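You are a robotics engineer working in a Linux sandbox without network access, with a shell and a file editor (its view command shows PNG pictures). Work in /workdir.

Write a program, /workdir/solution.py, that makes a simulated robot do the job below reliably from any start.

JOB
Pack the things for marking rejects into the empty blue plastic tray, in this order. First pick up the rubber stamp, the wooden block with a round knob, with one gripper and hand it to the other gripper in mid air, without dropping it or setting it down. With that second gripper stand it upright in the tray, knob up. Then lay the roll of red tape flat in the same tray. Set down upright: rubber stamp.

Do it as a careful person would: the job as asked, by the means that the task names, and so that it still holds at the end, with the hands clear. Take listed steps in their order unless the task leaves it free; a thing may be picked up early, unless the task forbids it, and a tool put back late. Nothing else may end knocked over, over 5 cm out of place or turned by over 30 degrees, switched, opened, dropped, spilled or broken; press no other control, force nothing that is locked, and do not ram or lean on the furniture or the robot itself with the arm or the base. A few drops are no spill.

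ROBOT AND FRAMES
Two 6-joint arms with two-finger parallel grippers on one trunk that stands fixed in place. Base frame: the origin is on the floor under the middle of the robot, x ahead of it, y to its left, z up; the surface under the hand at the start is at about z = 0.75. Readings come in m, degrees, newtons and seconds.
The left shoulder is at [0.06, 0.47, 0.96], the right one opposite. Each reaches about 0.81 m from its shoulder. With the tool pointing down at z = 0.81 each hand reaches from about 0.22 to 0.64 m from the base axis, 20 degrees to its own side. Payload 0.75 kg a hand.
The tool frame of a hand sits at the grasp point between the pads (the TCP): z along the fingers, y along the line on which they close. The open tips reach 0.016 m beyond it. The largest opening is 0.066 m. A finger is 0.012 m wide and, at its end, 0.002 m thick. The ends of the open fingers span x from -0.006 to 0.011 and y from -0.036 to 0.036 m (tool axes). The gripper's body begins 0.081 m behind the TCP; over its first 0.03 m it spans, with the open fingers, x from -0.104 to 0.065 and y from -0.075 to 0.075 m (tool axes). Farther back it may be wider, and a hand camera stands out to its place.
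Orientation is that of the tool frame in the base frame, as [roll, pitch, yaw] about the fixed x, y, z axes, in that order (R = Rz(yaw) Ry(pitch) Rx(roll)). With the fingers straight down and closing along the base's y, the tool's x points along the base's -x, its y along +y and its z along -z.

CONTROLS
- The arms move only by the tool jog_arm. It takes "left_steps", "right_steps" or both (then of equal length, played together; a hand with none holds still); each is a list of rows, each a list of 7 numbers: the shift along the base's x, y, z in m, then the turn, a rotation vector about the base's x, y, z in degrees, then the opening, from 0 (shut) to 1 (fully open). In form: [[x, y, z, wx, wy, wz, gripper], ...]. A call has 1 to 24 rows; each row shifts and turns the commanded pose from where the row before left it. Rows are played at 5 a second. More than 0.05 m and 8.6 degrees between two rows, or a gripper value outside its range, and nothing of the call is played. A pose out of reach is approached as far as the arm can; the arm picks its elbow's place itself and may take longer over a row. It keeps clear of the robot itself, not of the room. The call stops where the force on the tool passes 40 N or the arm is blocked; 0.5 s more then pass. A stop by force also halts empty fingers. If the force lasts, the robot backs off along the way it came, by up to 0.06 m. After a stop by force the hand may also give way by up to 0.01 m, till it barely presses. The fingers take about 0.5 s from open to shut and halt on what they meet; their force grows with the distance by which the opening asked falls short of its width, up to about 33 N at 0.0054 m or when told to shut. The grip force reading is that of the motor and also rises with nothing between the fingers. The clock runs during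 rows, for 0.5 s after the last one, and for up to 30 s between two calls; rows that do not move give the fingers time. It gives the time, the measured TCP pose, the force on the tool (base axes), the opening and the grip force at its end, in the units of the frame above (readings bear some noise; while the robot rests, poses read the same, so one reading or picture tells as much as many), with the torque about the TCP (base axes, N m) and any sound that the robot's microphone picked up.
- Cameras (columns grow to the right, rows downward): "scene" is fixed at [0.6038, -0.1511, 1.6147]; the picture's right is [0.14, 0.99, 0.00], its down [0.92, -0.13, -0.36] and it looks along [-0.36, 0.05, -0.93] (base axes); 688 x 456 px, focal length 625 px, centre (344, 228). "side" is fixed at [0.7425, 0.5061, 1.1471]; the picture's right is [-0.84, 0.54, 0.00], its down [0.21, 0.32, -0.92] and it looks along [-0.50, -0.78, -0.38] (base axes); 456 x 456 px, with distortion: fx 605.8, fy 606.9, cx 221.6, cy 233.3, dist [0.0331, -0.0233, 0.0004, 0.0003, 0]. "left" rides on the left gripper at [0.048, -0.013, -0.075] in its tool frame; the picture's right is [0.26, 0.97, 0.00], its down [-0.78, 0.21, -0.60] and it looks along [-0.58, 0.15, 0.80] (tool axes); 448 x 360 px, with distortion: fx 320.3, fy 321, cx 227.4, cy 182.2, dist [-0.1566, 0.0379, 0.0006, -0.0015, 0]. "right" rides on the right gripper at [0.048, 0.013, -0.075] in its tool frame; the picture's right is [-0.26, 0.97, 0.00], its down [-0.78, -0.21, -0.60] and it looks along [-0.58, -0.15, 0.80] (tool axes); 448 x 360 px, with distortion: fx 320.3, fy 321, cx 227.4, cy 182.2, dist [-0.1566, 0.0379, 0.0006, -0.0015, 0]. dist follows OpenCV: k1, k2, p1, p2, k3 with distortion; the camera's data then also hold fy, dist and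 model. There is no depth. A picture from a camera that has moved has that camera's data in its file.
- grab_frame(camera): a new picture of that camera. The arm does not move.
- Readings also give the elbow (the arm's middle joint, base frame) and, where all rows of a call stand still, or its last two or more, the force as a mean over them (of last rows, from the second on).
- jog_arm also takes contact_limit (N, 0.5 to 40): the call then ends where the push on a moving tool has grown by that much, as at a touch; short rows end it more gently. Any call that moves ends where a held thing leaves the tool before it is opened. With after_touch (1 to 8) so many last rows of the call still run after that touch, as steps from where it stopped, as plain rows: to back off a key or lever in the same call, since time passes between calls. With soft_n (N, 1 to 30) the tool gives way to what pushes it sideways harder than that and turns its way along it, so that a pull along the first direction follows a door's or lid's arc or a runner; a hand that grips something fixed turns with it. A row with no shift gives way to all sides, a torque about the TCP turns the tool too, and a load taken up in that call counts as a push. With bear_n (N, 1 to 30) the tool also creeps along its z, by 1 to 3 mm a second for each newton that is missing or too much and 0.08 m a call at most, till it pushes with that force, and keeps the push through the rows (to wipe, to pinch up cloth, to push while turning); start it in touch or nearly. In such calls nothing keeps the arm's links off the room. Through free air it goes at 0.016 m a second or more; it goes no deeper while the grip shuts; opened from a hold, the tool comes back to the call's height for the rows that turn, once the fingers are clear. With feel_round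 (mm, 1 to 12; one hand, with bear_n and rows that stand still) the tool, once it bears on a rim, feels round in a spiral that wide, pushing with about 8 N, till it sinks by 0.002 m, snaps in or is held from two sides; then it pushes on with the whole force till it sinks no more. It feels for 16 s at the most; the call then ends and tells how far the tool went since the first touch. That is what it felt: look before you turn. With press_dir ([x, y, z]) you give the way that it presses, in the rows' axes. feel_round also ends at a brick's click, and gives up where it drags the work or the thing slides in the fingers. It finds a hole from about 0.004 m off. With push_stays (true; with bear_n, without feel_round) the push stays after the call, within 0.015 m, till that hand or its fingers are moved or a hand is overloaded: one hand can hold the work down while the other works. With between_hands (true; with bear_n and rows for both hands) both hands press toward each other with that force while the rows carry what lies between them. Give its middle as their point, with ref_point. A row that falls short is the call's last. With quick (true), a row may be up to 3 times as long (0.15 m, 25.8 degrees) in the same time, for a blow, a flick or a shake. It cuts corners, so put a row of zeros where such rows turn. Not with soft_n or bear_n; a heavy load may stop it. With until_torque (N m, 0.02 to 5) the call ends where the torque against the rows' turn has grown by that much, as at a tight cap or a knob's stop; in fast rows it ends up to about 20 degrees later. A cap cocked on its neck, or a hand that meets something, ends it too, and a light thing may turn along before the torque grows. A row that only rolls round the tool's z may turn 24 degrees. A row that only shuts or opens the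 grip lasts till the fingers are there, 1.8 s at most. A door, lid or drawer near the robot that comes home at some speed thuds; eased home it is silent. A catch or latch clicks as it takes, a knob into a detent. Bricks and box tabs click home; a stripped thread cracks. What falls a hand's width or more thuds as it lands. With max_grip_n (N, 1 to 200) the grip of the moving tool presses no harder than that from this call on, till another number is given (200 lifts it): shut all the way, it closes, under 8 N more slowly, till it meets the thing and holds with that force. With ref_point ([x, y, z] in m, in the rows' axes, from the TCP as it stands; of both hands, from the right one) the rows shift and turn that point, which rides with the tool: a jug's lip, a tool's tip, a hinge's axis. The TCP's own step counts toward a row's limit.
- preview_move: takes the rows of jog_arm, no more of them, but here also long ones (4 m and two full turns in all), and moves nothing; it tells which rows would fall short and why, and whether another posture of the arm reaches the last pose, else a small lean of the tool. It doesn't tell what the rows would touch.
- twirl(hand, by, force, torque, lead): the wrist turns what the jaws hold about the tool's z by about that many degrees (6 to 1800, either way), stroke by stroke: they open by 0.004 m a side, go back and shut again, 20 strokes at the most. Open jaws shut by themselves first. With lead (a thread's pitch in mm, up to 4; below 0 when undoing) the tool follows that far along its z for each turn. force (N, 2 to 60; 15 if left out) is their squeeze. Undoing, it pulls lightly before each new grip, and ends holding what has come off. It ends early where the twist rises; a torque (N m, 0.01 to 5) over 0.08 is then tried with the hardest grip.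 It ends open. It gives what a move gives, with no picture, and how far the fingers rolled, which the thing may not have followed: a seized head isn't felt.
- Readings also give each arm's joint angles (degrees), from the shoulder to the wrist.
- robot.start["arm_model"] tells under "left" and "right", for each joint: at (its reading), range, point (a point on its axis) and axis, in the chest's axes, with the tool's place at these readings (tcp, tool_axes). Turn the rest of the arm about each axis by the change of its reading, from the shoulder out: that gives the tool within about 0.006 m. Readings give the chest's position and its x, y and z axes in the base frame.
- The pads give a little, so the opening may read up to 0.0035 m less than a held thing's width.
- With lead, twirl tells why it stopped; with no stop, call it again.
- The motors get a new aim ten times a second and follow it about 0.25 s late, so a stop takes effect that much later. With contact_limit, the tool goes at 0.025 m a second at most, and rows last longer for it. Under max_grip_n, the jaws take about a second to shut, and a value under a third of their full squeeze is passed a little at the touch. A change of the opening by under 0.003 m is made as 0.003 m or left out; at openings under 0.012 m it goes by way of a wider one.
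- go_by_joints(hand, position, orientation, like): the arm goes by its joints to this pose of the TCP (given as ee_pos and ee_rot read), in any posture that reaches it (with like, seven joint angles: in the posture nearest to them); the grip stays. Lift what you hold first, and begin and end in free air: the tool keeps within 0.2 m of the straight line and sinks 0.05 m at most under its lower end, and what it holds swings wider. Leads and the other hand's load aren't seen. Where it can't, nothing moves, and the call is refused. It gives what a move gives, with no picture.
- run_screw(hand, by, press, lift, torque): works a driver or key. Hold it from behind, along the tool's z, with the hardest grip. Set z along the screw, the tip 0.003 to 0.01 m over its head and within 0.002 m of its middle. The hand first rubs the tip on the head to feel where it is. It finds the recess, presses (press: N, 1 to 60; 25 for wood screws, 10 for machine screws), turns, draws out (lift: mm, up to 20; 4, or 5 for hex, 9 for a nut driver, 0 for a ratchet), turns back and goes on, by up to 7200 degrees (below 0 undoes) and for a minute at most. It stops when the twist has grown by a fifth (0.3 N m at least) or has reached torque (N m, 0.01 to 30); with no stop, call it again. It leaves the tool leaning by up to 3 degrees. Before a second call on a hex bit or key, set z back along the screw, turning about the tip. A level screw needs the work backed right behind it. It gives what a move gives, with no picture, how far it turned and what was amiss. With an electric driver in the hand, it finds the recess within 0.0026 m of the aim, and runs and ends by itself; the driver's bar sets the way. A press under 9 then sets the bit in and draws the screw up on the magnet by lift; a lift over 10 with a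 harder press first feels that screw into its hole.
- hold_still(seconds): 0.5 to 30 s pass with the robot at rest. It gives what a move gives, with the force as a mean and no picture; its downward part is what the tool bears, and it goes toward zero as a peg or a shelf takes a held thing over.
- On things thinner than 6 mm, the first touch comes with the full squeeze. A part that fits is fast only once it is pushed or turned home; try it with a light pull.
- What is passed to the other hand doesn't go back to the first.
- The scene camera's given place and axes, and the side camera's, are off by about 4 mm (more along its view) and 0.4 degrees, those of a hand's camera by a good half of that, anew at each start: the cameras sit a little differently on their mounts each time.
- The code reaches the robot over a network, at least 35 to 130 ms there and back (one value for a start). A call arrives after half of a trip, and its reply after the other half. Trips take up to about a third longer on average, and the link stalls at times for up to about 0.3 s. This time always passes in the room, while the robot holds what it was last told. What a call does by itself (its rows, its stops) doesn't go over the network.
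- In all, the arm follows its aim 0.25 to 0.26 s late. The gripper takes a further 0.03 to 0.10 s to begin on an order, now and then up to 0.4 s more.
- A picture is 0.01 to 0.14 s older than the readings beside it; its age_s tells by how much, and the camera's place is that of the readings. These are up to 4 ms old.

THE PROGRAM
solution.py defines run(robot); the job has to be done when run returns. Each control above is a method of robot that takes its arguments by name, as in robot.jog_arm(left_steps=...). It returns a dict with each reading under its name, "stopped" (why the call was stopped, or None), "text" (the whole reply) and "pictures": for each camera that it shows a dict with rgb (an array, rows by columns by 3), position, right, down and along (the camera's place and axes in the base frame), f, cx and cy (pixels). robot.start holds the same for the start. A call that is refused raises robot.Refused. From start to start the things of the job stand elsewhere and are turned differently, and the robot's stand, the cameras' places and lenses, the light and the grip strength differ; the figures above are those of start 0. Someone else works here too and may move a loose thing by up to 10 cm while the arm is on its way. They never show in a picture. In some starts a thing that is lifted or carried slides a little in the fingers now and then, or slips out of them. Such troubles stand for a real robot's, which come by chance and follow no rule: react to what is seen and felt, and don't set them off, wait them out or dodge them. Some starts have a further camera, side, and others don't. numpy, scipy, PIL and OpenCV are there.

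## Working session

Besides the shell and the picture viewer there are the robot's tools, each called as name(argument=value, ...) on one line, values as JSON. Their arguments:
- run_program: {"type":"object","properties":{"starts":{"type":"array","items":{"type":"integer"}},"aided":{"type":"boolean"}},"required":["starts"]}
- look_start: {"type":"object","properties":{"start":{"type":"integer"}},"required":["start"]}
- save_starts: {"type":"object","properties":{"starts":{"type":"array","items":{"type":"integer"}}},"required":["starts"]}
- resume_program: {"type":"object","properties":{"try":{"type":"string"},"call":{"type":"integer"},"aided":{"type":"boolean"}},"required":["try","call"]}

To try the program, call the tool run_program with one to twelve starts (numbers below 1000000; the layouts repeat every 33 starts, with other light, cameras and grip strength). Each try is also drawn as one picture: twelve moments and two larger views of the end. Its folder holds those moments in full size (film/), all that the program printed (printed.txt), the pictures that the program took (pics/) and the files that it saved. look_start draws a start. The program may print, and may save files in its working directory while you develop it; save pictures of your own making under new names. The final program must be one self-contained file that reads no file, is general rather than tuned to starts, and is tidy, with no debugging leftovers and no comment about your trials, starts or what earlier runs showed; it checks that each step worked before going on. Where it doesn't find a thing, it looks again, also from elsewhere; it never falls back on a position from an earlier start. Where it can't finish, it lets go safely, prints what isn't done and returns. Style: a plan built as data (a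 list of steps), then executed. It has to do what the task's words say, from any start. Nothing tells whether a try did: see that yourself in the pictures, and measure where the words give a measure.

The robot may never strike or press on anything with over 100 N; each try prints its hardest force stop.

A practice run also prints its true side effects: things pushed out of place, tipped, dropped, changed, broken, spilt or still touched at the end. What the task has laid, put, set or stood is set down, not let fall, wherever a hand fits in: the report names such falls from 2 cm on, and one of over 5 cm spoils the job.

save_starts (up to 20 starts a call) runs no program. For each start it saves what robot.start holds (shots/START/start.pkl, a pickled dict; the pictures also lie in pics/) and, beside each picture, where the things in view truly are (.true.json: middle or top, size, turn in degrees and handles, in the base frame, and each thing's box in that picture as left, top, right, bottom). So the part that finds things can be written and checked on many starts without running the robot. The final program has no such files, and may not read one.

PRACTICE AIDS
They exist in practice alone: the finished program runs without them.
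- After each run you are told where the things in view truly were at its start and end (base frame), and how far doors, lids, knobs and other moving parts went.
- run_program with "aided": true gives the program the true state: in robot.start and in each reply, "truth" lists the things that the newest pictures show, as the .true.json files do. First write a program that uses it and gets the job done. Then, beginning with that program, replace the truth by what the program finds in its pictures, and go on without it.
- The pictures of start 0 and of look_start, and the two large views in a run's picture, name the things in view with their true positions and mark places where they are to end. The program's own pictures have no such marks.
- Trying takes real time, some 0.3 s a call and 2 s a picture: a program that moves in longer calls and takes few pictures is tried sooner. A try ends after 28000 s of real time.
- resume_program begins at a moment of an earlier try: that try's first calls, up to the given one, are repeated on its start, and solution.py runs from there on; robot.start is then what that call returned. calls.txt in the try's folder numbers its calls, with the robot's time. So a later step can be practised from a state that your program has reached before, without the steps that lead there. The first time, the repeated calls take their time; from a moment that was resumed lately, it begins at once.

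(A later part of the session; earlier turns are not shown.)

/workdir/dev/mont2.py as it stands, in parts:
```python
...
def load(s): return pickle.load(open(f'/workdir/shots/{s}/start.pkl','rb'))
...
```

View /workdir/dev/a.png

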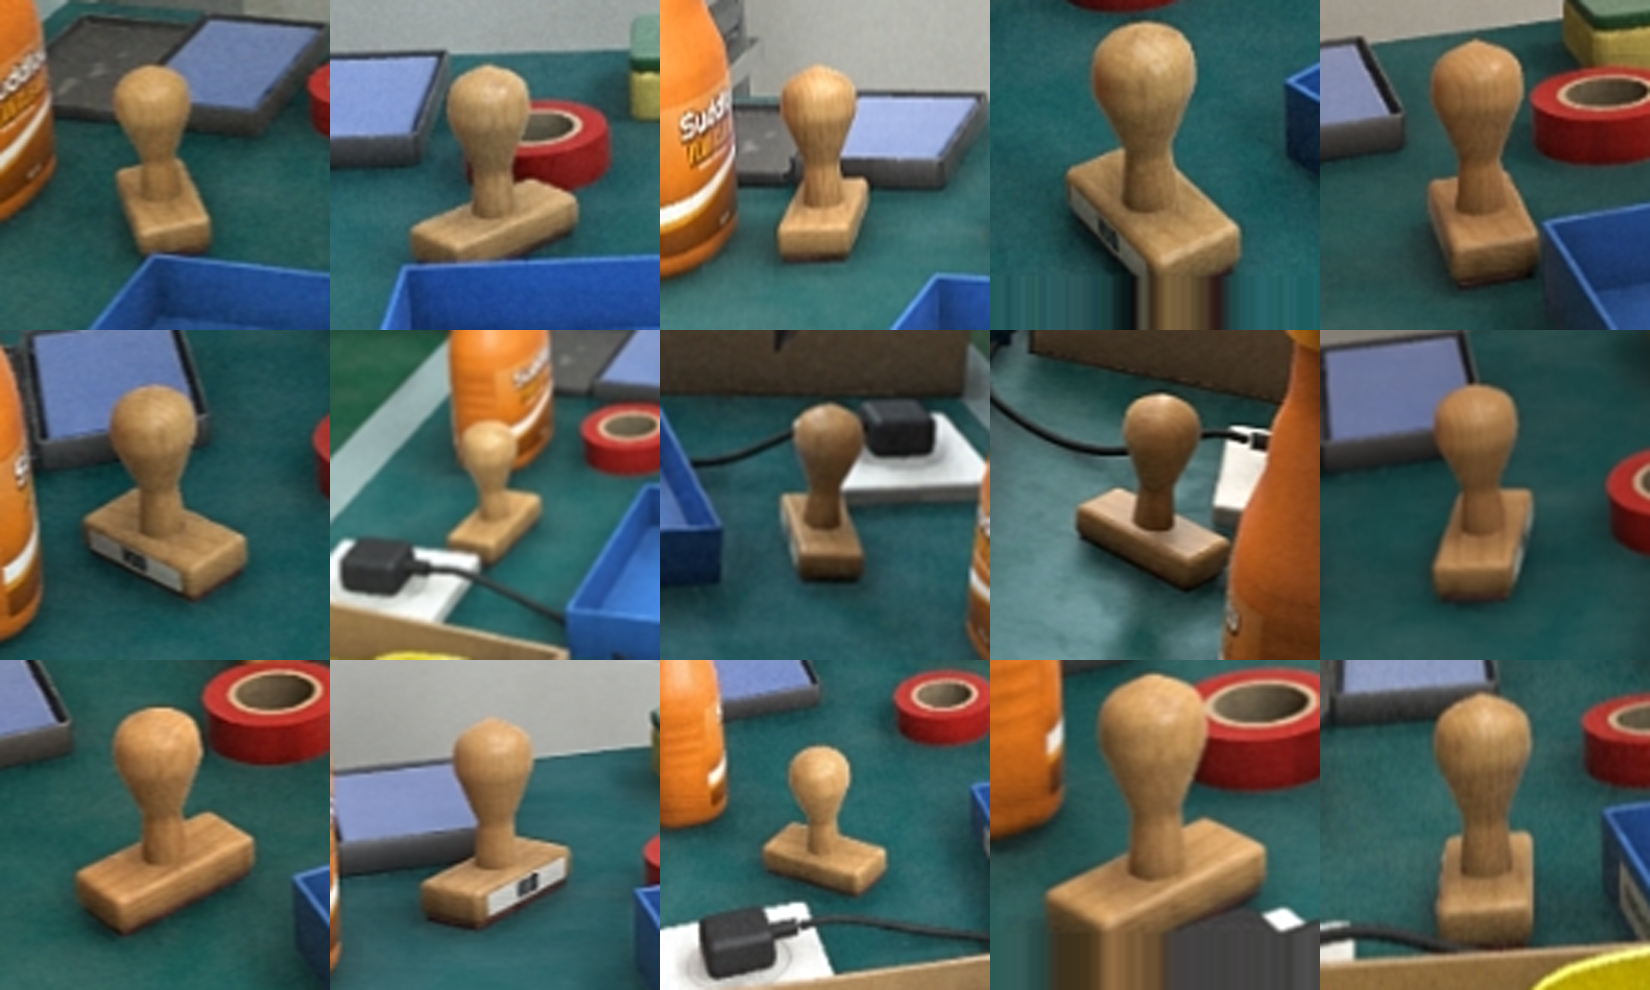

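```bash
cd /workdir; cat > dev/probe_lib.py <<'E'
import numpy as np, pickle, time, os
from scipy.spatial.transform import Rotation as Rot
def pose(r,h): return np.array(r[h+'_ee_pos']), Rot.from_euler('xyz',r[h+'_ee_rot'],degrees=True).as_matrix()
def tool(az,tilt):
    # tool pointing toward azimuth az, tilt from straight down; camera (+x) underneath/behind
    a,t=np.radians(az),np.radians(tilt)
    z=np.array([np.cos(a)*np.sin(t),np.sin(a)*np.sin(t),-np.cos(t)])
    y=np.array([-np.sin(a),np.cos(a),0]); return np.column_stack([np.cross(y,z),y,z])
class P:
    def __init__(s,robot):
        s.r=robot; s.last=robot.start; s.log=[]
        s.cmd={h:pose(robot.start,h) for h in('left','right')}; s.g={'left':1,'right':1}
    def go(s,h,p,R,g=None,step=0.03,ang=7,**kw):
        p=np.array(p,float); p0,R0=s.cmd[h]
        if g is not None: s.g[h]=g
        w=Rot.from_matrix(R@R0.T).as_rotvec(degrees=True)
        n=int(max(1,np.ceil(np.linalg.norm(p-p0)/step),np.ceil(np.linalg.norm(w)/ang)))
        rows=[list((p-p0)/n)+list(w/n)+[s.g[h]]]*n
        for i in range(0,n,24):
            s.last=s.r.jog_arm(**{h+'_steps':[[float(v) for v in r] for r in rows[i:i+24]]},**kw)
        s.cmd[h]=(p,R)
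        q,Q=pose(s.last,h)
        print(h,'t',s.last['clock'],'err mm',np.round((q-p)*1e3,1),'deg',np.round(Rot.from_matrix(Q@R.T).as_rotvec(degrees=True),1),'F',s.last[h+'_ft_force'],'q',s.last[h+'_joint angles'],'op',s.last[h+'_opening'],s.last[h+'_grip_force'],s.last['stopped'],list(s.last.get('pictures',{})))
    def pic(s,c,tag=''):
        r=s.r.grab_frame(camera=c); s.log.append((tag,c,dict(r))); return r
    def save(s): pickle.dump(s.log,open('log.pkl','wb'))
E
cat dev/probe_lib.py > solution.py; cat >> solution.py <<'E'
def run(robot):
    print(os.getcwd(),os.listdir('.'),[a for a in dir(robot) if not a.startswith('_')])
    p=P(robot)
    T={t['name']:t for t in robot.start['truth']}
    st=np.array(T['rubber stamp']['centre']); st[2]=0.75
    p.go('left',[0.33,0.15,1.05],tool(-60,20))
    print(p.last['text'])
    R=tool(0,45)
    p.go('right',[0.33,-0.2,1.0],tool(0,0))
    for d in (0.15,0.10,0.06,0.035):
        p.go('right',st+[0,0,0.045]-d*R[:,2],R)
        r=p.pic('right','stamp%g'%d)
    print(r['text']); print(r.keys())
    p.pic('side'); p.pic('scene')
    p.go('right',st+[0,0,0.045]-0.15*R[:,2],R)
    # face to face
    H=np.array([0.38,-0.05,0.93])
    p.go('right',H+[0,-0.01,0],tool(90,45))
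    for d in (0.12,0.07):
        R=tool(-90,45)
        p.go('left',H-d*R[:,2],R)
        p.pic('left','face'); p.pic('right','face')
    p.pic('side'); p.pic('scene')
    p.go('right',H+[0,-0.01,0],tool(90,45),g=0.25)
    p.pic('left','face'); p.pic('right','face')
    p.go('right',H+[0,-0.01,0],tool(90,45),g=0.0)
    p.pic('left','face'); p.pic('right','face')
    p.save()
E
```

```text
(no output)
```

run_program(starts=[1], aided=true)

```text
start 1: the program ran to its end; ended at 19 s after 28 calls; force stops 0; side effects: none; picture: runs/003_start1/film.png
truly, at the start (base frame, m): rubber stamp middle [0.506, -0.111, 0.789], turned 0.0 degrees; finished goods tray middle [0.552, 0.042, 0.765], turned -135.0 degrees; insulating tape middle [0.443, -0.161, 0.759], turned -138.0 degrees; scouring sponge middle [0.325, -0.156, 0.766]; flux cleaner spray trigger middle [0.63, -0.19, 0.93], turned to -0.0 degrees (shut 0.0, open 20.0); ink pad middle [0.488, -0.29, 0.758], turned -135.0 degrees; flux cleaner spray middle [0.608, -0.212, 0.862], turned -135.0 degrees; lot card middle [0.41, -0.042, 0.75], turned -135.0 degrees; soldering station plug middle [0.459, 0.078, 0.668], turned -135.0 degrees; battery tester switch middle [0.638, 0.17, 0.789], turned to -24.0 degrees (shut -24.0, open 24.0); battery tester plug middle [0.731, -0.08, 0.764], turned -135.0 degrees
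truly, at the end (base frame, m): rubber stamp middle [0.506, -0.111, 0.789], turned 0.0 degrees; finished goods tray middle [0.552, 0.042, 0.765], turned -135.0 degrees; insulating tape middle [0.443, -0.161, 0.759], turned -138.0 degrees; lot card middle [0.41, -0.042, 0.75], turned -135.0 degrees; scouring sponge middle [0.325, -0.156, 0.766]; flux cleaner spray trigger middle [0.63, -0.19, 0.93], turned to -0.0 degrees (shut 0.0, open 20.0); flux cleaner spray middle [0.608, -0.212, 0.862], turned -135.0 degrees; ink pad middle [0.488, -0.29, 0.758], turned -135.0 degrees; battery tester switch middle [0.638, 0.17, 0.789], turned to -24.0 degrees (shut -24.0, open 24.0); battery tester cord middle [0.704, 0.082, 0.758]
truly, parts that move: flux cleaner spray trigger turns from 0 (shut) to 20 (open) degrees: -0 at the start, -0 to -0 on the way, -0 at the end; battery tester switch turns from -24 (shut) to 24 (open) degrees: -24 at the start, -24 to -24 on the way, -24 at the end
.6  1.6 -0.1] F [10.1, -12.0, 6.3] q [47.3, 0.0, 0.0, 94.9, 5.6, 67.1, -14.0] op 0.066 0.1 None []
clock: 2.6
left_ee_pos: [0.3319, 0.1486, 1.0448]
left_ee_rot: [-178.8, 18.7, 120.3]
left_ft_force: [10.1, -12.0, 6.3]
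left_torque: [0.29, 0.15, -0.03]
left_opening: 0.066
left_grip_force: 0.1
left_joint angles: [47.3, 0.0, 0.0, 94.9, 5.6, 67.1, -14.0]
left_elbow: [0.1, 0.426, 1.26]
right_ee_pos: [0.3944, -0.2168, 0.9855]
right_ee_rot: [-179.5, -0.5, -179.9]
right_ft_force: [-1.1, -1.6, -0.9]
right_torque: [0.09, -0.08, -0.01]
right_opening: 0.066
right_grip_force: 0.0
right_joint angles: [37.2, 13.2, 0.0, 87.0, -0.1, 80.5, 37.0]
right_elbow: [0.1611, -0.3941, 1.2378]
left joints allow a turn about the tool's z of: [160.0, -190.0]
chest position: [-0.0002, -0.0001, 0.9601]
chest axes: [[1.0, 0.0, 0.0], [0.0, 1.0, 0.0], [0.0, 0.0, 1.0]]
right t 3.7 err mm [ 2.7  0.6 -5. ] deg [-0.7  0.6  0. ] F [13.9, 12.5, 4.4] q [44.8, 6.5, 0.0, 94.5, -0.1, 80.0, 44.8] op 0.066 0.0 None []
right t 5.7 err mm [ 0.3 -2.   5.9] deg [ 0.2 -0.3  0.1] F [-0.5, 0.4, 4.9] q [60.9, 20.7, 0.0, 104.2, -58.6, 46.5, 100.0] op 0.066 0.0 None []
right t 6.7 err mm [-3.2 -4.4  2.9] deg [-0.7 -0.2  0.4] F [-8.6, -12.4, 2.6] q [57.0, 27.4, 0.0, 101.8, -62.9, 42.0, 102.1] op 0.066 0.0 None []
right t 7.7 err mm [-3.7 -4.4  2.1] deg [-0.7 -0.1  0.5] F [-9.1, -12.4, 4.7] q [54.0, 33.2, 0.0, 98.2, -66.0, 39.0, 103.5] op 0.066 0.0 None []
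right t 8.5 err mm [-4.2 -5.1  1.8] deg [-0.7 -0.1  0.4] F [-10.3, -12.2, 5.3] q [52.1, 36.8, 0.0, 95.5, -67.6, 37.3, 104.1] op 0.066 0.2 None []
taken
dict_keys(['stopped', 'text', 'taken', 'truth', 'pictures'])
right t 10.1 err mm [  1.4  -1.2 -11.3] deg [-1.2  0.2  0.5] F [7.9, 14.4, -6.5] q [60.8, 23.1, 0.0, 104.0, -59.6, 45.9, 100.8] op 0.066 0.0 None []
right t 13.4 err mm [-2.4 -3.1  0.7] deg [0.4 1.2 0. ] F [-13.3, -9.5, 0.1] q [39.5, 19.6, 0.0, 100.7, 55.6, 42.6, -87.1] op 0.066 0.1 None []
left t 15.2 err mm [-3.6  3.1 -0.6] deg [ 0.4  1.3 -0.6] F [-12.0, 10.1, -3.4] q [42.3, 16.6, 0.0, 87.7, 42.8, 51.9, -67.8] op 0.066 0.2 None []
left t 16.3 err mm [-1.8  5.3 -0.9] deg [ 0.4  1.6 -0.6] F [-11.7, 12.2, -0.4] q [45.1, 23.2, 0.0, 84.5, 43.9, 47.8, -68.2] op 0.066 0.1 None []
right t 17.5 err mm [-2.  -2.3  1.9] deg [0.5 1.1 0.7] F [-9.9, -7.1, 1.9] q [39.4, 19.8, 0.0, 100.2, 55.4, 43.3, -87.3] op 0.0162 0.1 None []
right t 18.6 err mm [-2.1 -3.   0.6] deg [0.2 1.2 0.8] F [-12.8, -8.8, 1.6] q [39.4, 19.9, 0.0, 100.1, 55.0, 43.4, -87.1] op 0.0 17.0 None []
```

```bash
cd /workdir; ls -R runs/003_start1 | head -60; head -c 700 runs/003_start1/printed.txt; cat > dev/util.py <<'E'
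import pickle,cv2,numpy as np,json,glob
def grid(ims,n,path,size=None):
    if size: ims=[cv2.resize(i,size,interpolation=cv2.INTER_CUBIC) for i in ims]
    h=max(i.shape[0] for i in ims); w=max(i.shape[1] for i in ims)
    ims=[cv2.copyMakeBorder(i,0,h-i.shape[0],0,w-i.shape[1],0) for i in ims]
    while len(ims)%n: ims.append(np.zeros_like(ims[0]))
    cv2.imwrite(path,np.vstack([np.hstack(ims[i:i+n]) for i in range(0,len(ims),n)]))
def bgr(p): return np.ascontiguousarray(p['rgb'][:,:,::-1])
def shot(s): return pickle.load(open(f'/workdir/shots/{s}/start.pkl','rb'))
def truth(s):
    T={}
    for f in glob.glob(f'/workdir/shots/{s}/pics/*.true.json'):
        for t in json.load(open(f))['things']: T[t['name']]=t
    return T
E
cd dev; python3 -c "
from util import *
L=pickle.load(open(glob.glob('../runs/003_start1/**/log.pkl',recursive=True)[0],'rb'))
grid([bgr(r['pictures'][c]) for t,c,r in L if c!='scene'],4,'a.png')
print(L[0][2]['taken'])
"
```

```text
runs/003_start1:
calls.txt
film
film.png
log.pkl
pics
printed.txt
solution.py

runs/003_start1/film:
00_0s.png
01_0s.png
02_6s.png
03_6s.png
04_9s.png
05_9s.png
06_15s.png
07_15s.png
08_17s.png
09_17s.png
10_19s.png
11_19s.png

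runs/003_start1/pics:
000_left.json
000_left.png
000_right.json
000_right.png
000_scene.json
000_scene.png
000_side.json
000_side.png
005_right.json
005_right.png
007_right.json
007_right.png
009_right.json
009_right.png
011_right.json
011_right.png
012_side.json
012_side.png
013_scene.json
013_scene.png
018_left.json
018_left.png
019_right.json
019_right.png
021_left.json
021_left.png
022_right.json
022_right.png
023_side.json
023_side.png
024_scene.json
024_scene.png
026_left.json
026_left.png
027_right.json
027_right.png
/workdir/runs/003_start1 ['.link', 'solution.py', 'printed.txt', 'pics'] ['Refused', 'start']
left t 2.6 err mm [ 1.9 -1.4 -5.2] deg [ 0.6  1.6 -0.1] F [10.1, -12.0, 6.3] q [47.3, 0.0, 0.0, 94.9, 5.6, 67.1, -14.0] op 0.066 0.1 None []
clock: 2.6
left_ee_pos: [0.3319, 0.1486, 1.0448]
left_ee_rot: [-178.8, 18.7, 120.3]
left_ft_force: [10.1, -12.0, 6.3]
left_torque: [0.29, 0.15, -0.03]
left_opening: 0.066
left_grip_force: 0.1
left_joint angles: [47.3, 0.0, 0.0, 94.9, 5.6, 67.1, -14.0]
left_elbow: [0.1, 0.426, 1.26]
right_ee_pos: [0.3944, -0.2168, 0.9855]
right_ee_rot: [-179.5, -0.5, -179.9]
right_ft_force: [-1.1, -1.6, -0.9]
right_torque: [0.09, -0.08, -0.01]
right_opening: 0.066
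right_grip_for
```

View /workdir/dev/a.png

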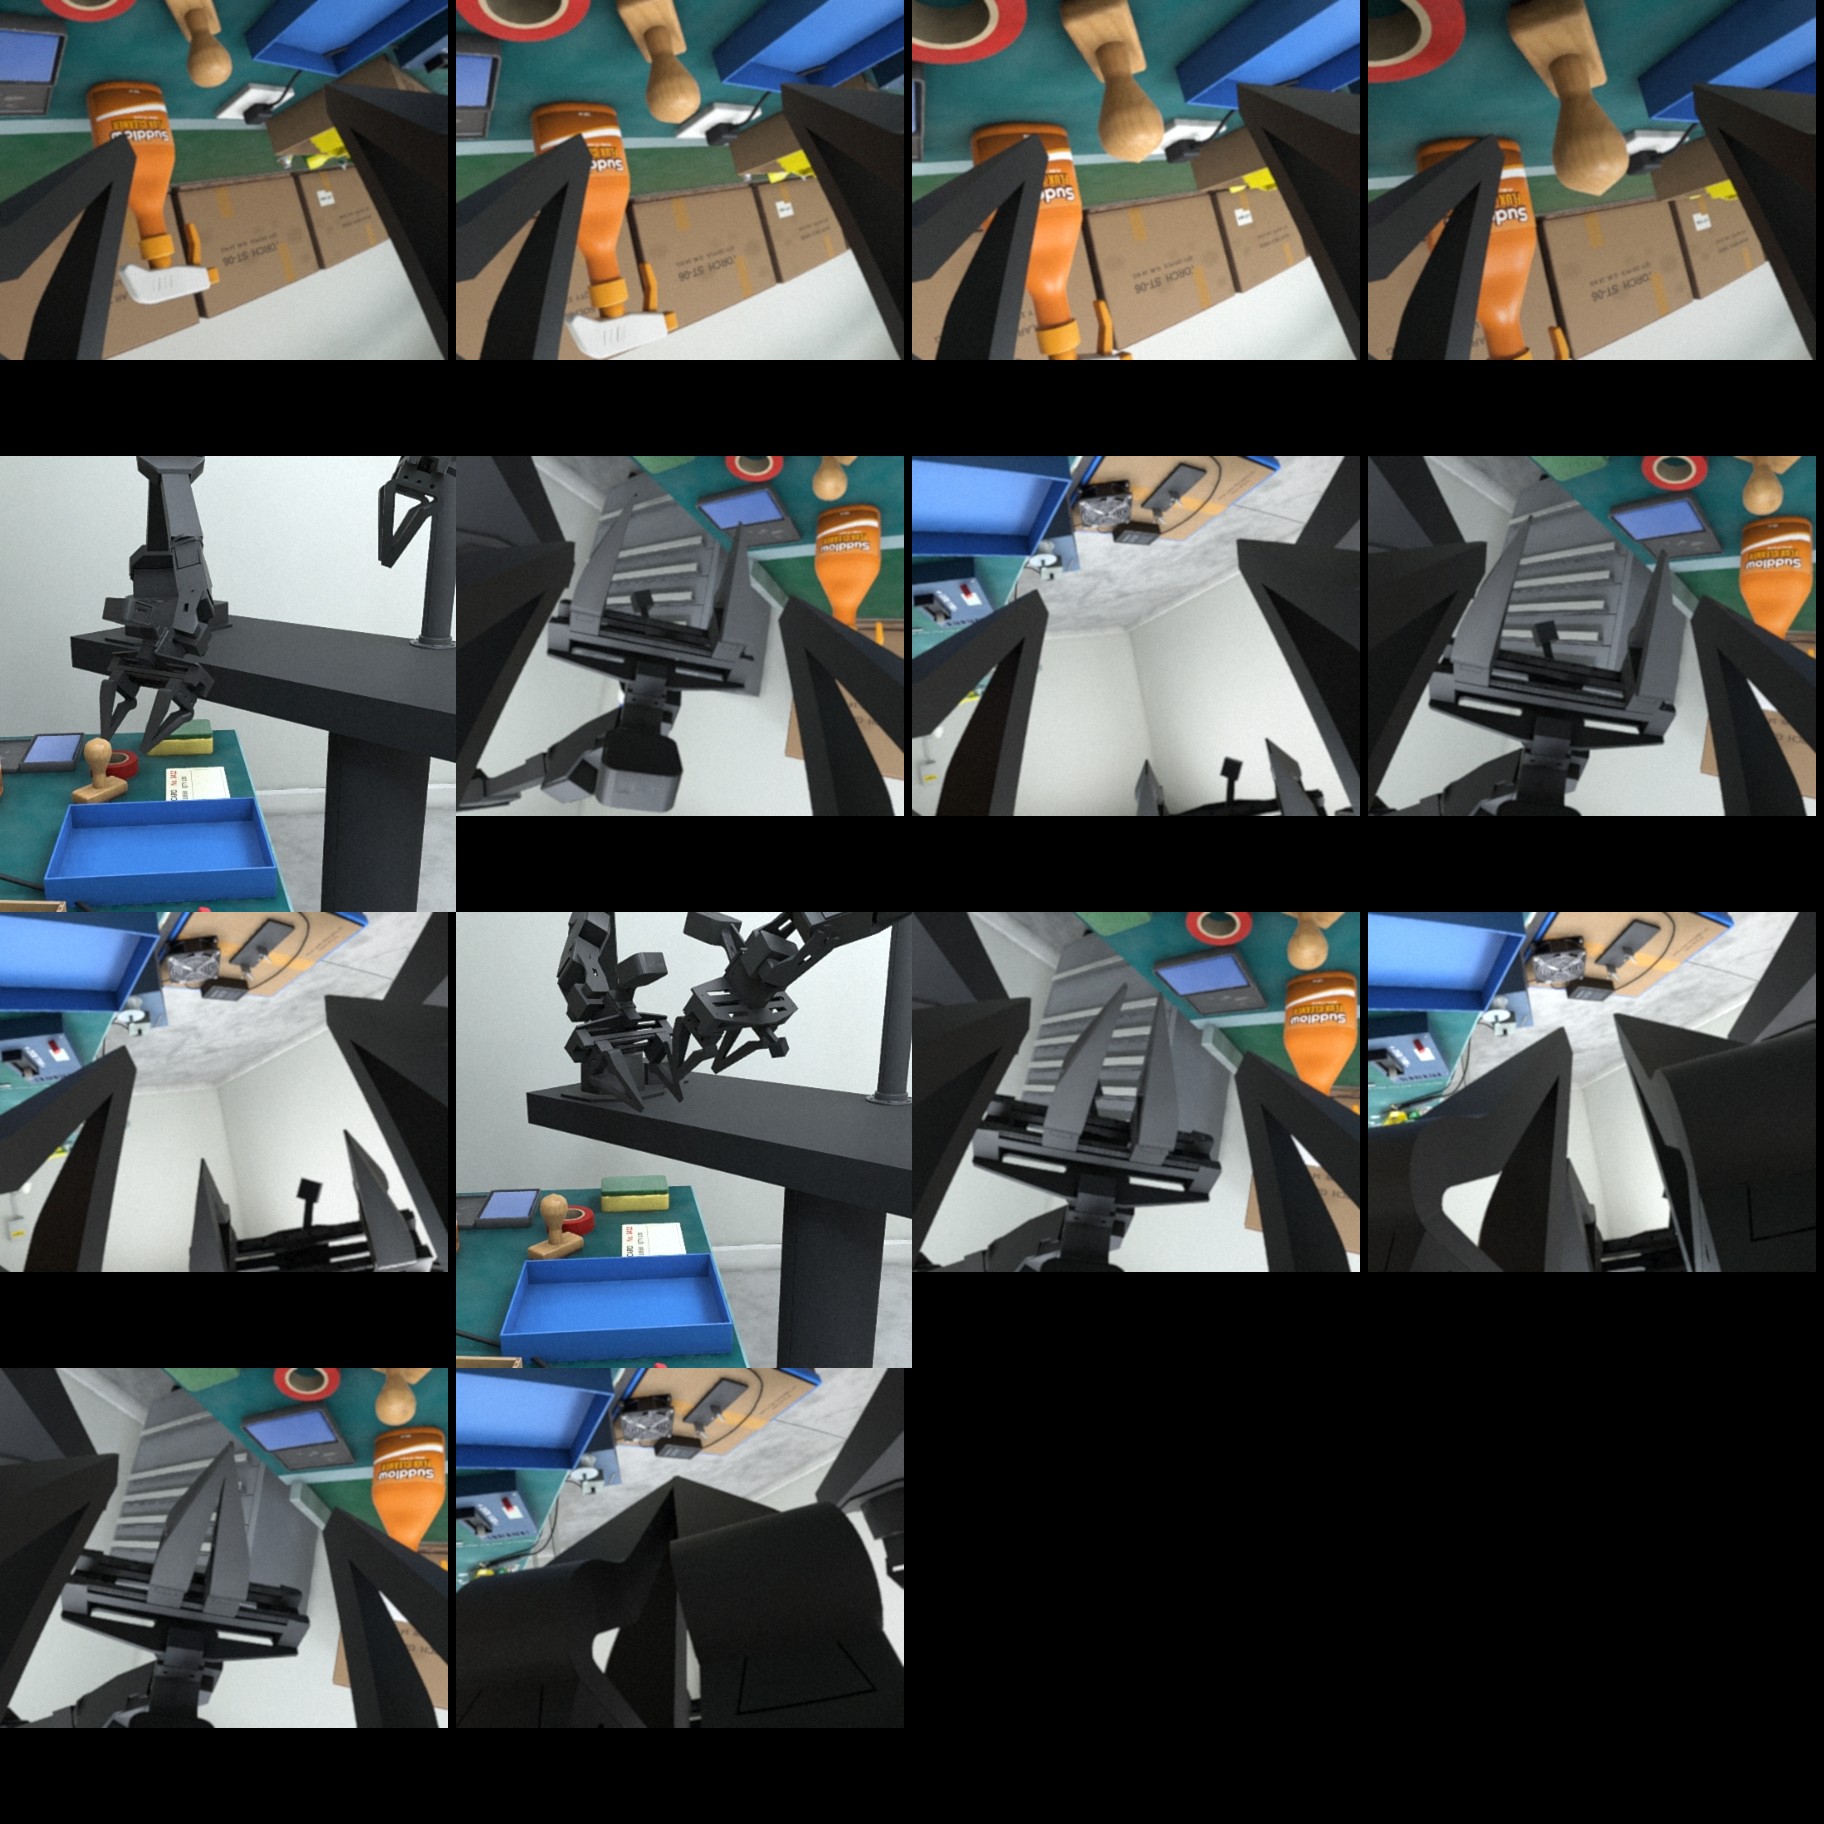

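```bash
cd /workdir; cat dev/probe_lib.py > solution.py; cat >> solution.py <<'E'
def run(robot):
    p=P(robot)
    H=np.array([0.36,-0.10,0.93])
    # right hand points straight down, closing along base y ; left camera looks at its side
    p.go('right',H,tool(0,0))
    R=tool(-90,55)
    for d in (0.12,):
        p.go('left',H+[0,0.13,0.03],R)
        p.pic('left','side')
    p.go('right',H,tool(0,0),g=0.0)
    p.go('left',H+[0,0.07,0.03],R)
    p.pic('left','side')
    p.go('left',H+[0,0.05,0.02],R)
    p.pic('left','side')
    p.go('left',H+[0,0.13,0.03],R)
    p.go('right',H,tool(90,0),g=0.0)
    p.pic('left','front')
    p.go('right',H,tool(90,0),g=0.45)
    p.pic('left','front')
    p.go('right',H,tool(90,0),g=1)
    p.pic('left','front')
    p.go('left',H+[0,0.22,0.08],R)
    p.pic('left','front')
    p.go('right',H,tool(0,0),g=1)
    p.pic('left','side')
    p.save()
E
cat >> dev/util.py <<'E'
def axes(p): return np.array([p['right'],p['down'],p['along']])
def proj(p,X):
    c=(np.atleast_2d(X)-p['position'])@axes(p).T
    x,y=c[:,0]/c[:,2],c[:,1]/c[:,2]
    k=p.get('dist',np.zeros(5)); r2=x*x+y*y; g=1+k[0]*r2+k[1]*r2**2+k[4]*r2**3
    return np.column_stack([p['f']*(x*g+2*k[2]*x*y+k[3]*(r2+2*x*x))+p['cx'],p.get('fy',p['f'])*(y*g+k[2]*(r2+2*y*y)+2*k[3]*x*y)+p['cy']])
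def rays(p,uv):
    K=np.array([[p['f'],0,p['cx']],[0,p.get('fy',p['f']),p['cy']],[0,0,1]])
    n=cv2.undistortPoints(np.asarray(uv,float).reshape(-1,1,2),K,np.asarray(p.get('dist',np.zeros(5)),float)).reshape(-1,2)
    return np.column_stack([n,np.ones(len(n))])@np.linalg.inv(axes(p)).T
E
```

```text
(no output)
```

run_program(starts=[1], aided=true)

```text
start 1: the program ran to its end; ended at 19 s after 19 calls; force stops 0; side effects: none; picture: runs/004_start1/film.png
truly, at the start (base frame, m): rubber stamp middle [0.506, -0.111, 0.789], turned 0.0 degrees; finished goods tray middle [0.552, 0.042, 0.765], turned -135.0 degrees; insulating tape middle [0.443, -0.161, 0.759], turned -138.0 degrees; scouring sponge middle [0.325, -0.156, 0.766]; flux cleaner spray trigger middle [0.63, -0.19, 0.93], turned to -0.0 degrees (shut 0.0, open 20.0); ink pad middle [0.488, -0.29, 0.758], turned -135.0 degrees; flux cleaner spray middle [0.608, -0.212, 0.862], turned -135.0 degrees; lot card middle [0.41, -0.042, 0.75], turned -135.0 degrees; soldering station plug middle [0.459, 0.078, 0.668], turned -135.0 degrees; battery tester switch middle [0.638, 0.17, 0.789], turned to -24.0 degrees (shut -24.0, open 24.0); battery tester plug middle [0.731, -0.08, 0.764], turned -135.0 degrees
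truly, at the end (base frame, m): rubber stamp middle [0.506, -0.111, 0.789], turned 0.0 degrees; finished goods tray middle [0.552, 0.042, 0.765], turned -135.0 degrees; insulating tape middle [0.443, -0.161, 0.759], turned -138.0 degrees; scouring sponge middle [0.325, -0.156, 0.766]; lot card middle [0.41, -0.042, 0.75], turned -135.0 degrees; ink pad middle [0.488, -0.29, 0.758], turned -135.0 degrees; flux cleaner spray trigger middle [0.63, -0.19, 0.93], turned to -0.0 degrees (shut 0.0, open 20.0); flux cleaner spray middle [0.608, -0.212, 0.862], turned -135.0 degrees; battery tester switch middle [0.638, 0.17, 0.789], turned to -24.0 degrees (shut -24.0, open 24.0); battery tester plug middle [0.731, -0.08, 0.764], turned -135.0 degrees; battery tester cord middle [0.704, 0.082, 0.758]; battery tester middle [0.711, 0.228, 0.773], turned -120.0 degrees; battery tester spring contact middle [0.731, 0.215, 0.79], slid to -0.0 (shut 0.0, open 0.006)
truly, parts that move: flux cleaner spray trigger turns from 0 (shut) to 20 (open) degrees: -0 at the start, -0 to -0 on the way, -0 at the end; battery tester switch turns from -24 (shut) to 24 (open) degrees: -24 at the start, -24 to -24 on the way, -24 at the end; battery tester spring contact slides from 0 (shut) to 6 (open) mm: -0 at the start, -0 to -0 on the way, -0 at the end
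right t 1.6 err mm [-1.5 -4.1  1.9] deg [-0.3  0.1  0.1] F [-11.8, -14.7, -2.1] q [50.8, 25.3, 0.0, 79.0, -0.1, 76.0, 50.7] op 0.066 0.0 None []
left t 5.1 err mm [-3.8  3.6  0.4] deg [ 0.2  1.2 -0.7] F [-11.1, 8.8, -0.4] q [42.3, 17.6, 0.0, 102.9, 70.0, 41.2, -96.5] op 0.066 0.3 None []
right t 6.3 err mm [-1.2 -2.8  2.1] deg [-0.3 -0.2 -0. ] F [-7.5, -10.4, -1.0] q [51.0, 25.5, 0.0, 78.6, -0.3, 75.9, 51.0] op 0.0 16.6 None []
left t 7.3 err mm [-2.6  5.8 -0. ] deg [ 0.1  1.4 -0.8] F [-10.8, 11.7, 1.1] q [47.6, 24.7, 0.0, 91.6, 65.9, 38.7, -87.7] op 0.066 0.1 None []
left t 8.1 err mm [-2.8  5.1 -1.5] deg [ 0.2  1.3 -0.9] F [-10.4, 12.8, 1.2] q [49.4, 28.3, 0.0, 87.9, 65.5, 37.3, -86.4] op 0.066 0.1 None []
left t 9.3 err mm [ -0.7  -1.7 -12.4] deg [ 1.   1.9 -0.9] F [11.0, -12.0, -4.8] q [42.5, 20.0, 0.0, 101.5, 69.8, 41.1, -96.3] op 0.066 0.0 None []
right t 12.5 err mm [-2.4 -1.6  2. ] deg [ 0.5  1.2 -0.3] F [-10.7, -11.7, -1.9] q [50.6, 25.8, 0.0, 78.2, 1.3, 76.5, -39.5] op 0.0 17.0 None []
right t 13.5 err mm [-2.  -1.9  1.8] deg [ 0.2  1.5 -0.2] F [-13.5, -14.3, -4.3] q [50.5, 26.0, 0.0, 77.8, 1.3, 77.0, -39.7] op 0.03 0.0 None []
right t 14.6 err mm [-1.3 -2.1  1.9] deg [ 0.1  1.4 -0.1] F [-4.7, -6.6, 1.5] q [50.5, 26.0, 0.0, 77.8, 1.1, 76.9, -39.7] op 0.066 0.1 None []
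left t 16.0 err mm [ 0.1 -2.3 -8. ] deg [ 0.3  1.8 -0.8] F [12.0, -9.8, -2.5] q [31.7, 6.3, 0.0, 110.4, 64.7, 51.7, -95.9] op 0.066 0.0 None []
right t 19.2 err mm [ 0.4 -1.2 -0.6] deg [-0.3 -0.3  0.2] F [-3.8, -4.2, -1.8] q [51.0, 26.1, 0.0, 78.2, -0.4, 75.8, 50.8] op 0.066 0.0 None []
```

```bash
cd /workdir; cat runs/004_start1/calls.txt | cut -c1-200 | head -8; cd dev; cat > rect.py <<'E'
from util import *
from probe_lib import tool
L=pickle.load(open('../runs/004_start1/log.pkl','rb'))
H=np.array([0.36,-0.10,0.93])+[-0.0015,-0.003,0.002]
out=[]
for i,(R,ax,off) in {0:(tool(0,0),0,0.033),1:(tool(0,0),0,0.0),3:(tool(90,0),1,0),5:(tool(90,0),1,0),6:(tool(90,0),1,0),7:(tool(0,0),0,0.033)}.items():
    p=L[i][2]['pictures']['left']
    s=3.
    a,z=np.meshgrid((np.arange(600)/s-110)/1e3,(np.arange(600)/s-170)/1e3)
    X=H+a.reshape(-1,1)*R[:,ax]+z.reshape(-1,1)*R[:,2]+off*R[:,1-ax]
    uv=proj(p,X).astype(np.float32)
    im=cv2.remap(bgr(p),uv[:,0].reshape(600,600),uv[:,1].reshape(600,600),cv2.INTER_CUBIC)
    im=(255*(im/255.)**0.6).astype(np.uint8)
    o=im.copy()
    for k in range(0,600,30):
        cv2.line(o,(k,0),(k,600),(0,0,255) if k==330 else (0,255,255),1); cv2.line(o,(0,k),(600,k),(0,0,255) if k==510 else (0,255,255),1)
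    out.append(cv2.addWeighted(im,0.75,o,0.25,0))
grid(out,3,'a.png')
E
python3 rect.py
```

```text
1 1.6 s jog_arm
2 5.1 s jog_arm
3 5.2 s grab_frame
4 6.3 s jog_arm
5 7.3 s jog_arm
6 7.4 s grab_frame
7 8.1 s jog_arm
8 8.2 s grab_frame
```

View /workdir/dev/a.png

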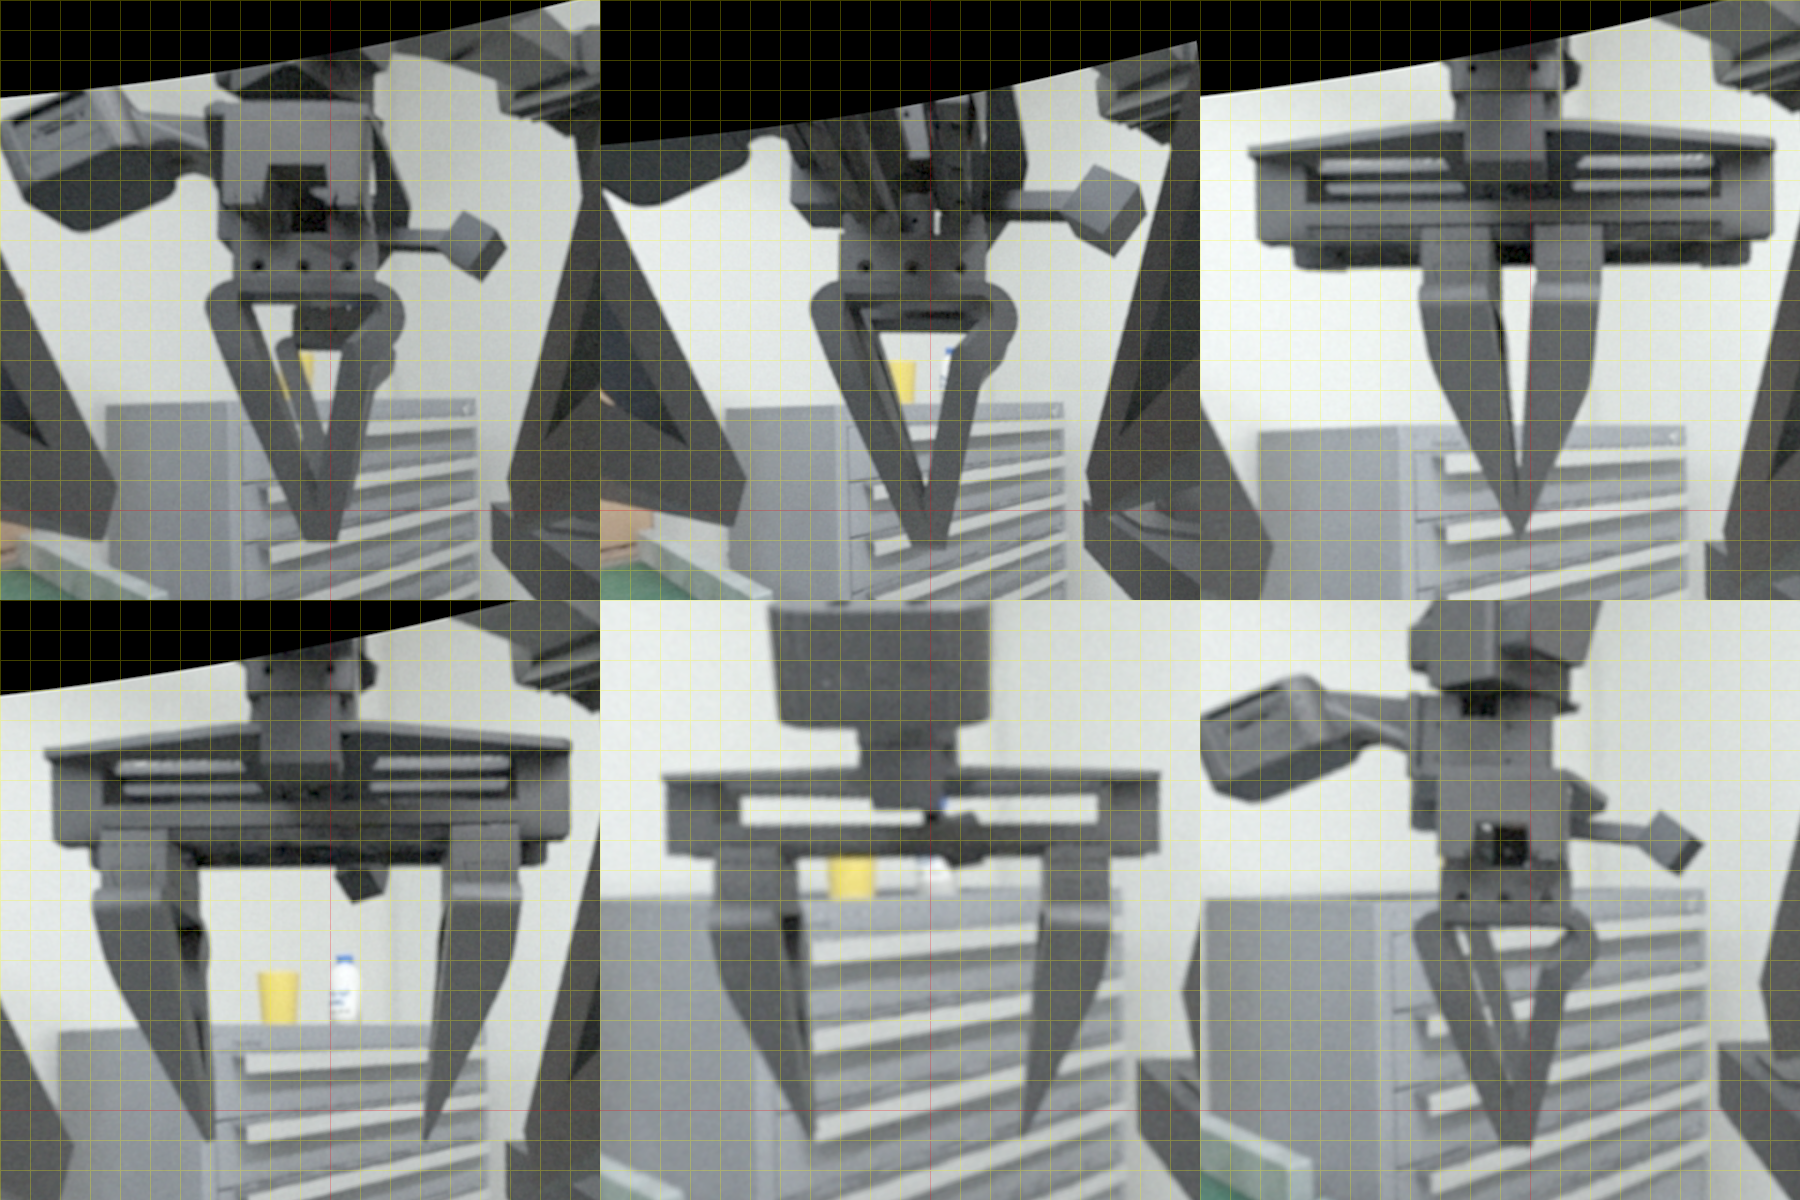

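```bash
cd /workdir/dev; cat > rect2.py <<'E'
from util import *
out=[]
def rect(p,c,W,Hh,s,z0=-10):
    d=c-p['position']; d[2]=0; d/=np.linalg.norm(d); r=np.array([d[1],-d[0],0])
    a,z=np.meshgrid((np.arange(W)-W/2)/s/1e3,((Hh-np.arange(Hh))/s+z0)/1e3)
    X=c+a.reshape(-1,1)*r+z.reshape(-1,1)*np.array([0,0,1.])
    uv=proj(p,X).astype(np.float32)
    im=cv2.remap(bgr(p),uv[:,0].reshape(Hh,W),uv[:,1].reshape(Hh,W),cv2.INTER_CUBIC)
    o=im.copy()
    for k in range(0,max(W,Hh),int(10*s)):
        cv2.line(o,(k,0),(k,Hh),(255,255,255),1); cv2.line(o,(0,k),(W,k),(255,255,255),1)
    return cv2.addWeighted(im,0.7,o,0.3,0)
for s in (4,14,19,22):
    c=np.array(truth(s)['rubber stamp']['centre']); c[2]=.75
    out.append(rect(shot(s)['pictures']['side'],c,400,500,5.))
for s in (7,8,15,6):
    c=np.array(truth(s)['flux cleaner spray']['centre']); c[2]=.75
    out.append(rect(shot(s)['pictures']['side'],c,400,500,2.))
for s in (14,32,11,12):
    p=shot(s)['pictures']['scene']; t=truth(s)['finished goods tray']; c=np.array(t['centre']); c[2]=.753
    y=np.radians(t['yaw']); ex=np.array([np.cos(y),np.sin(y),0]); ey=np.array([-np.sin(y),np.cos(y),0])
    a,b=np.meshgrid((np.arange(400)-200)/2e3,-(np.arange(500)-250)/2e3)
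    uv=proj(p,c+a.reshape(-1,1)*ex+b.reshape(-1,1)*ey).astype(np.float32)
    out.append(cv2.remap(bgr(p),uv[:,0].reshape(500,400),uv[:,1].reshape(500,400),cv2.INTER_CUBIC))
grid(out,4,'a.png')
E
python3 rect2.py
```

```text
(no output)
```

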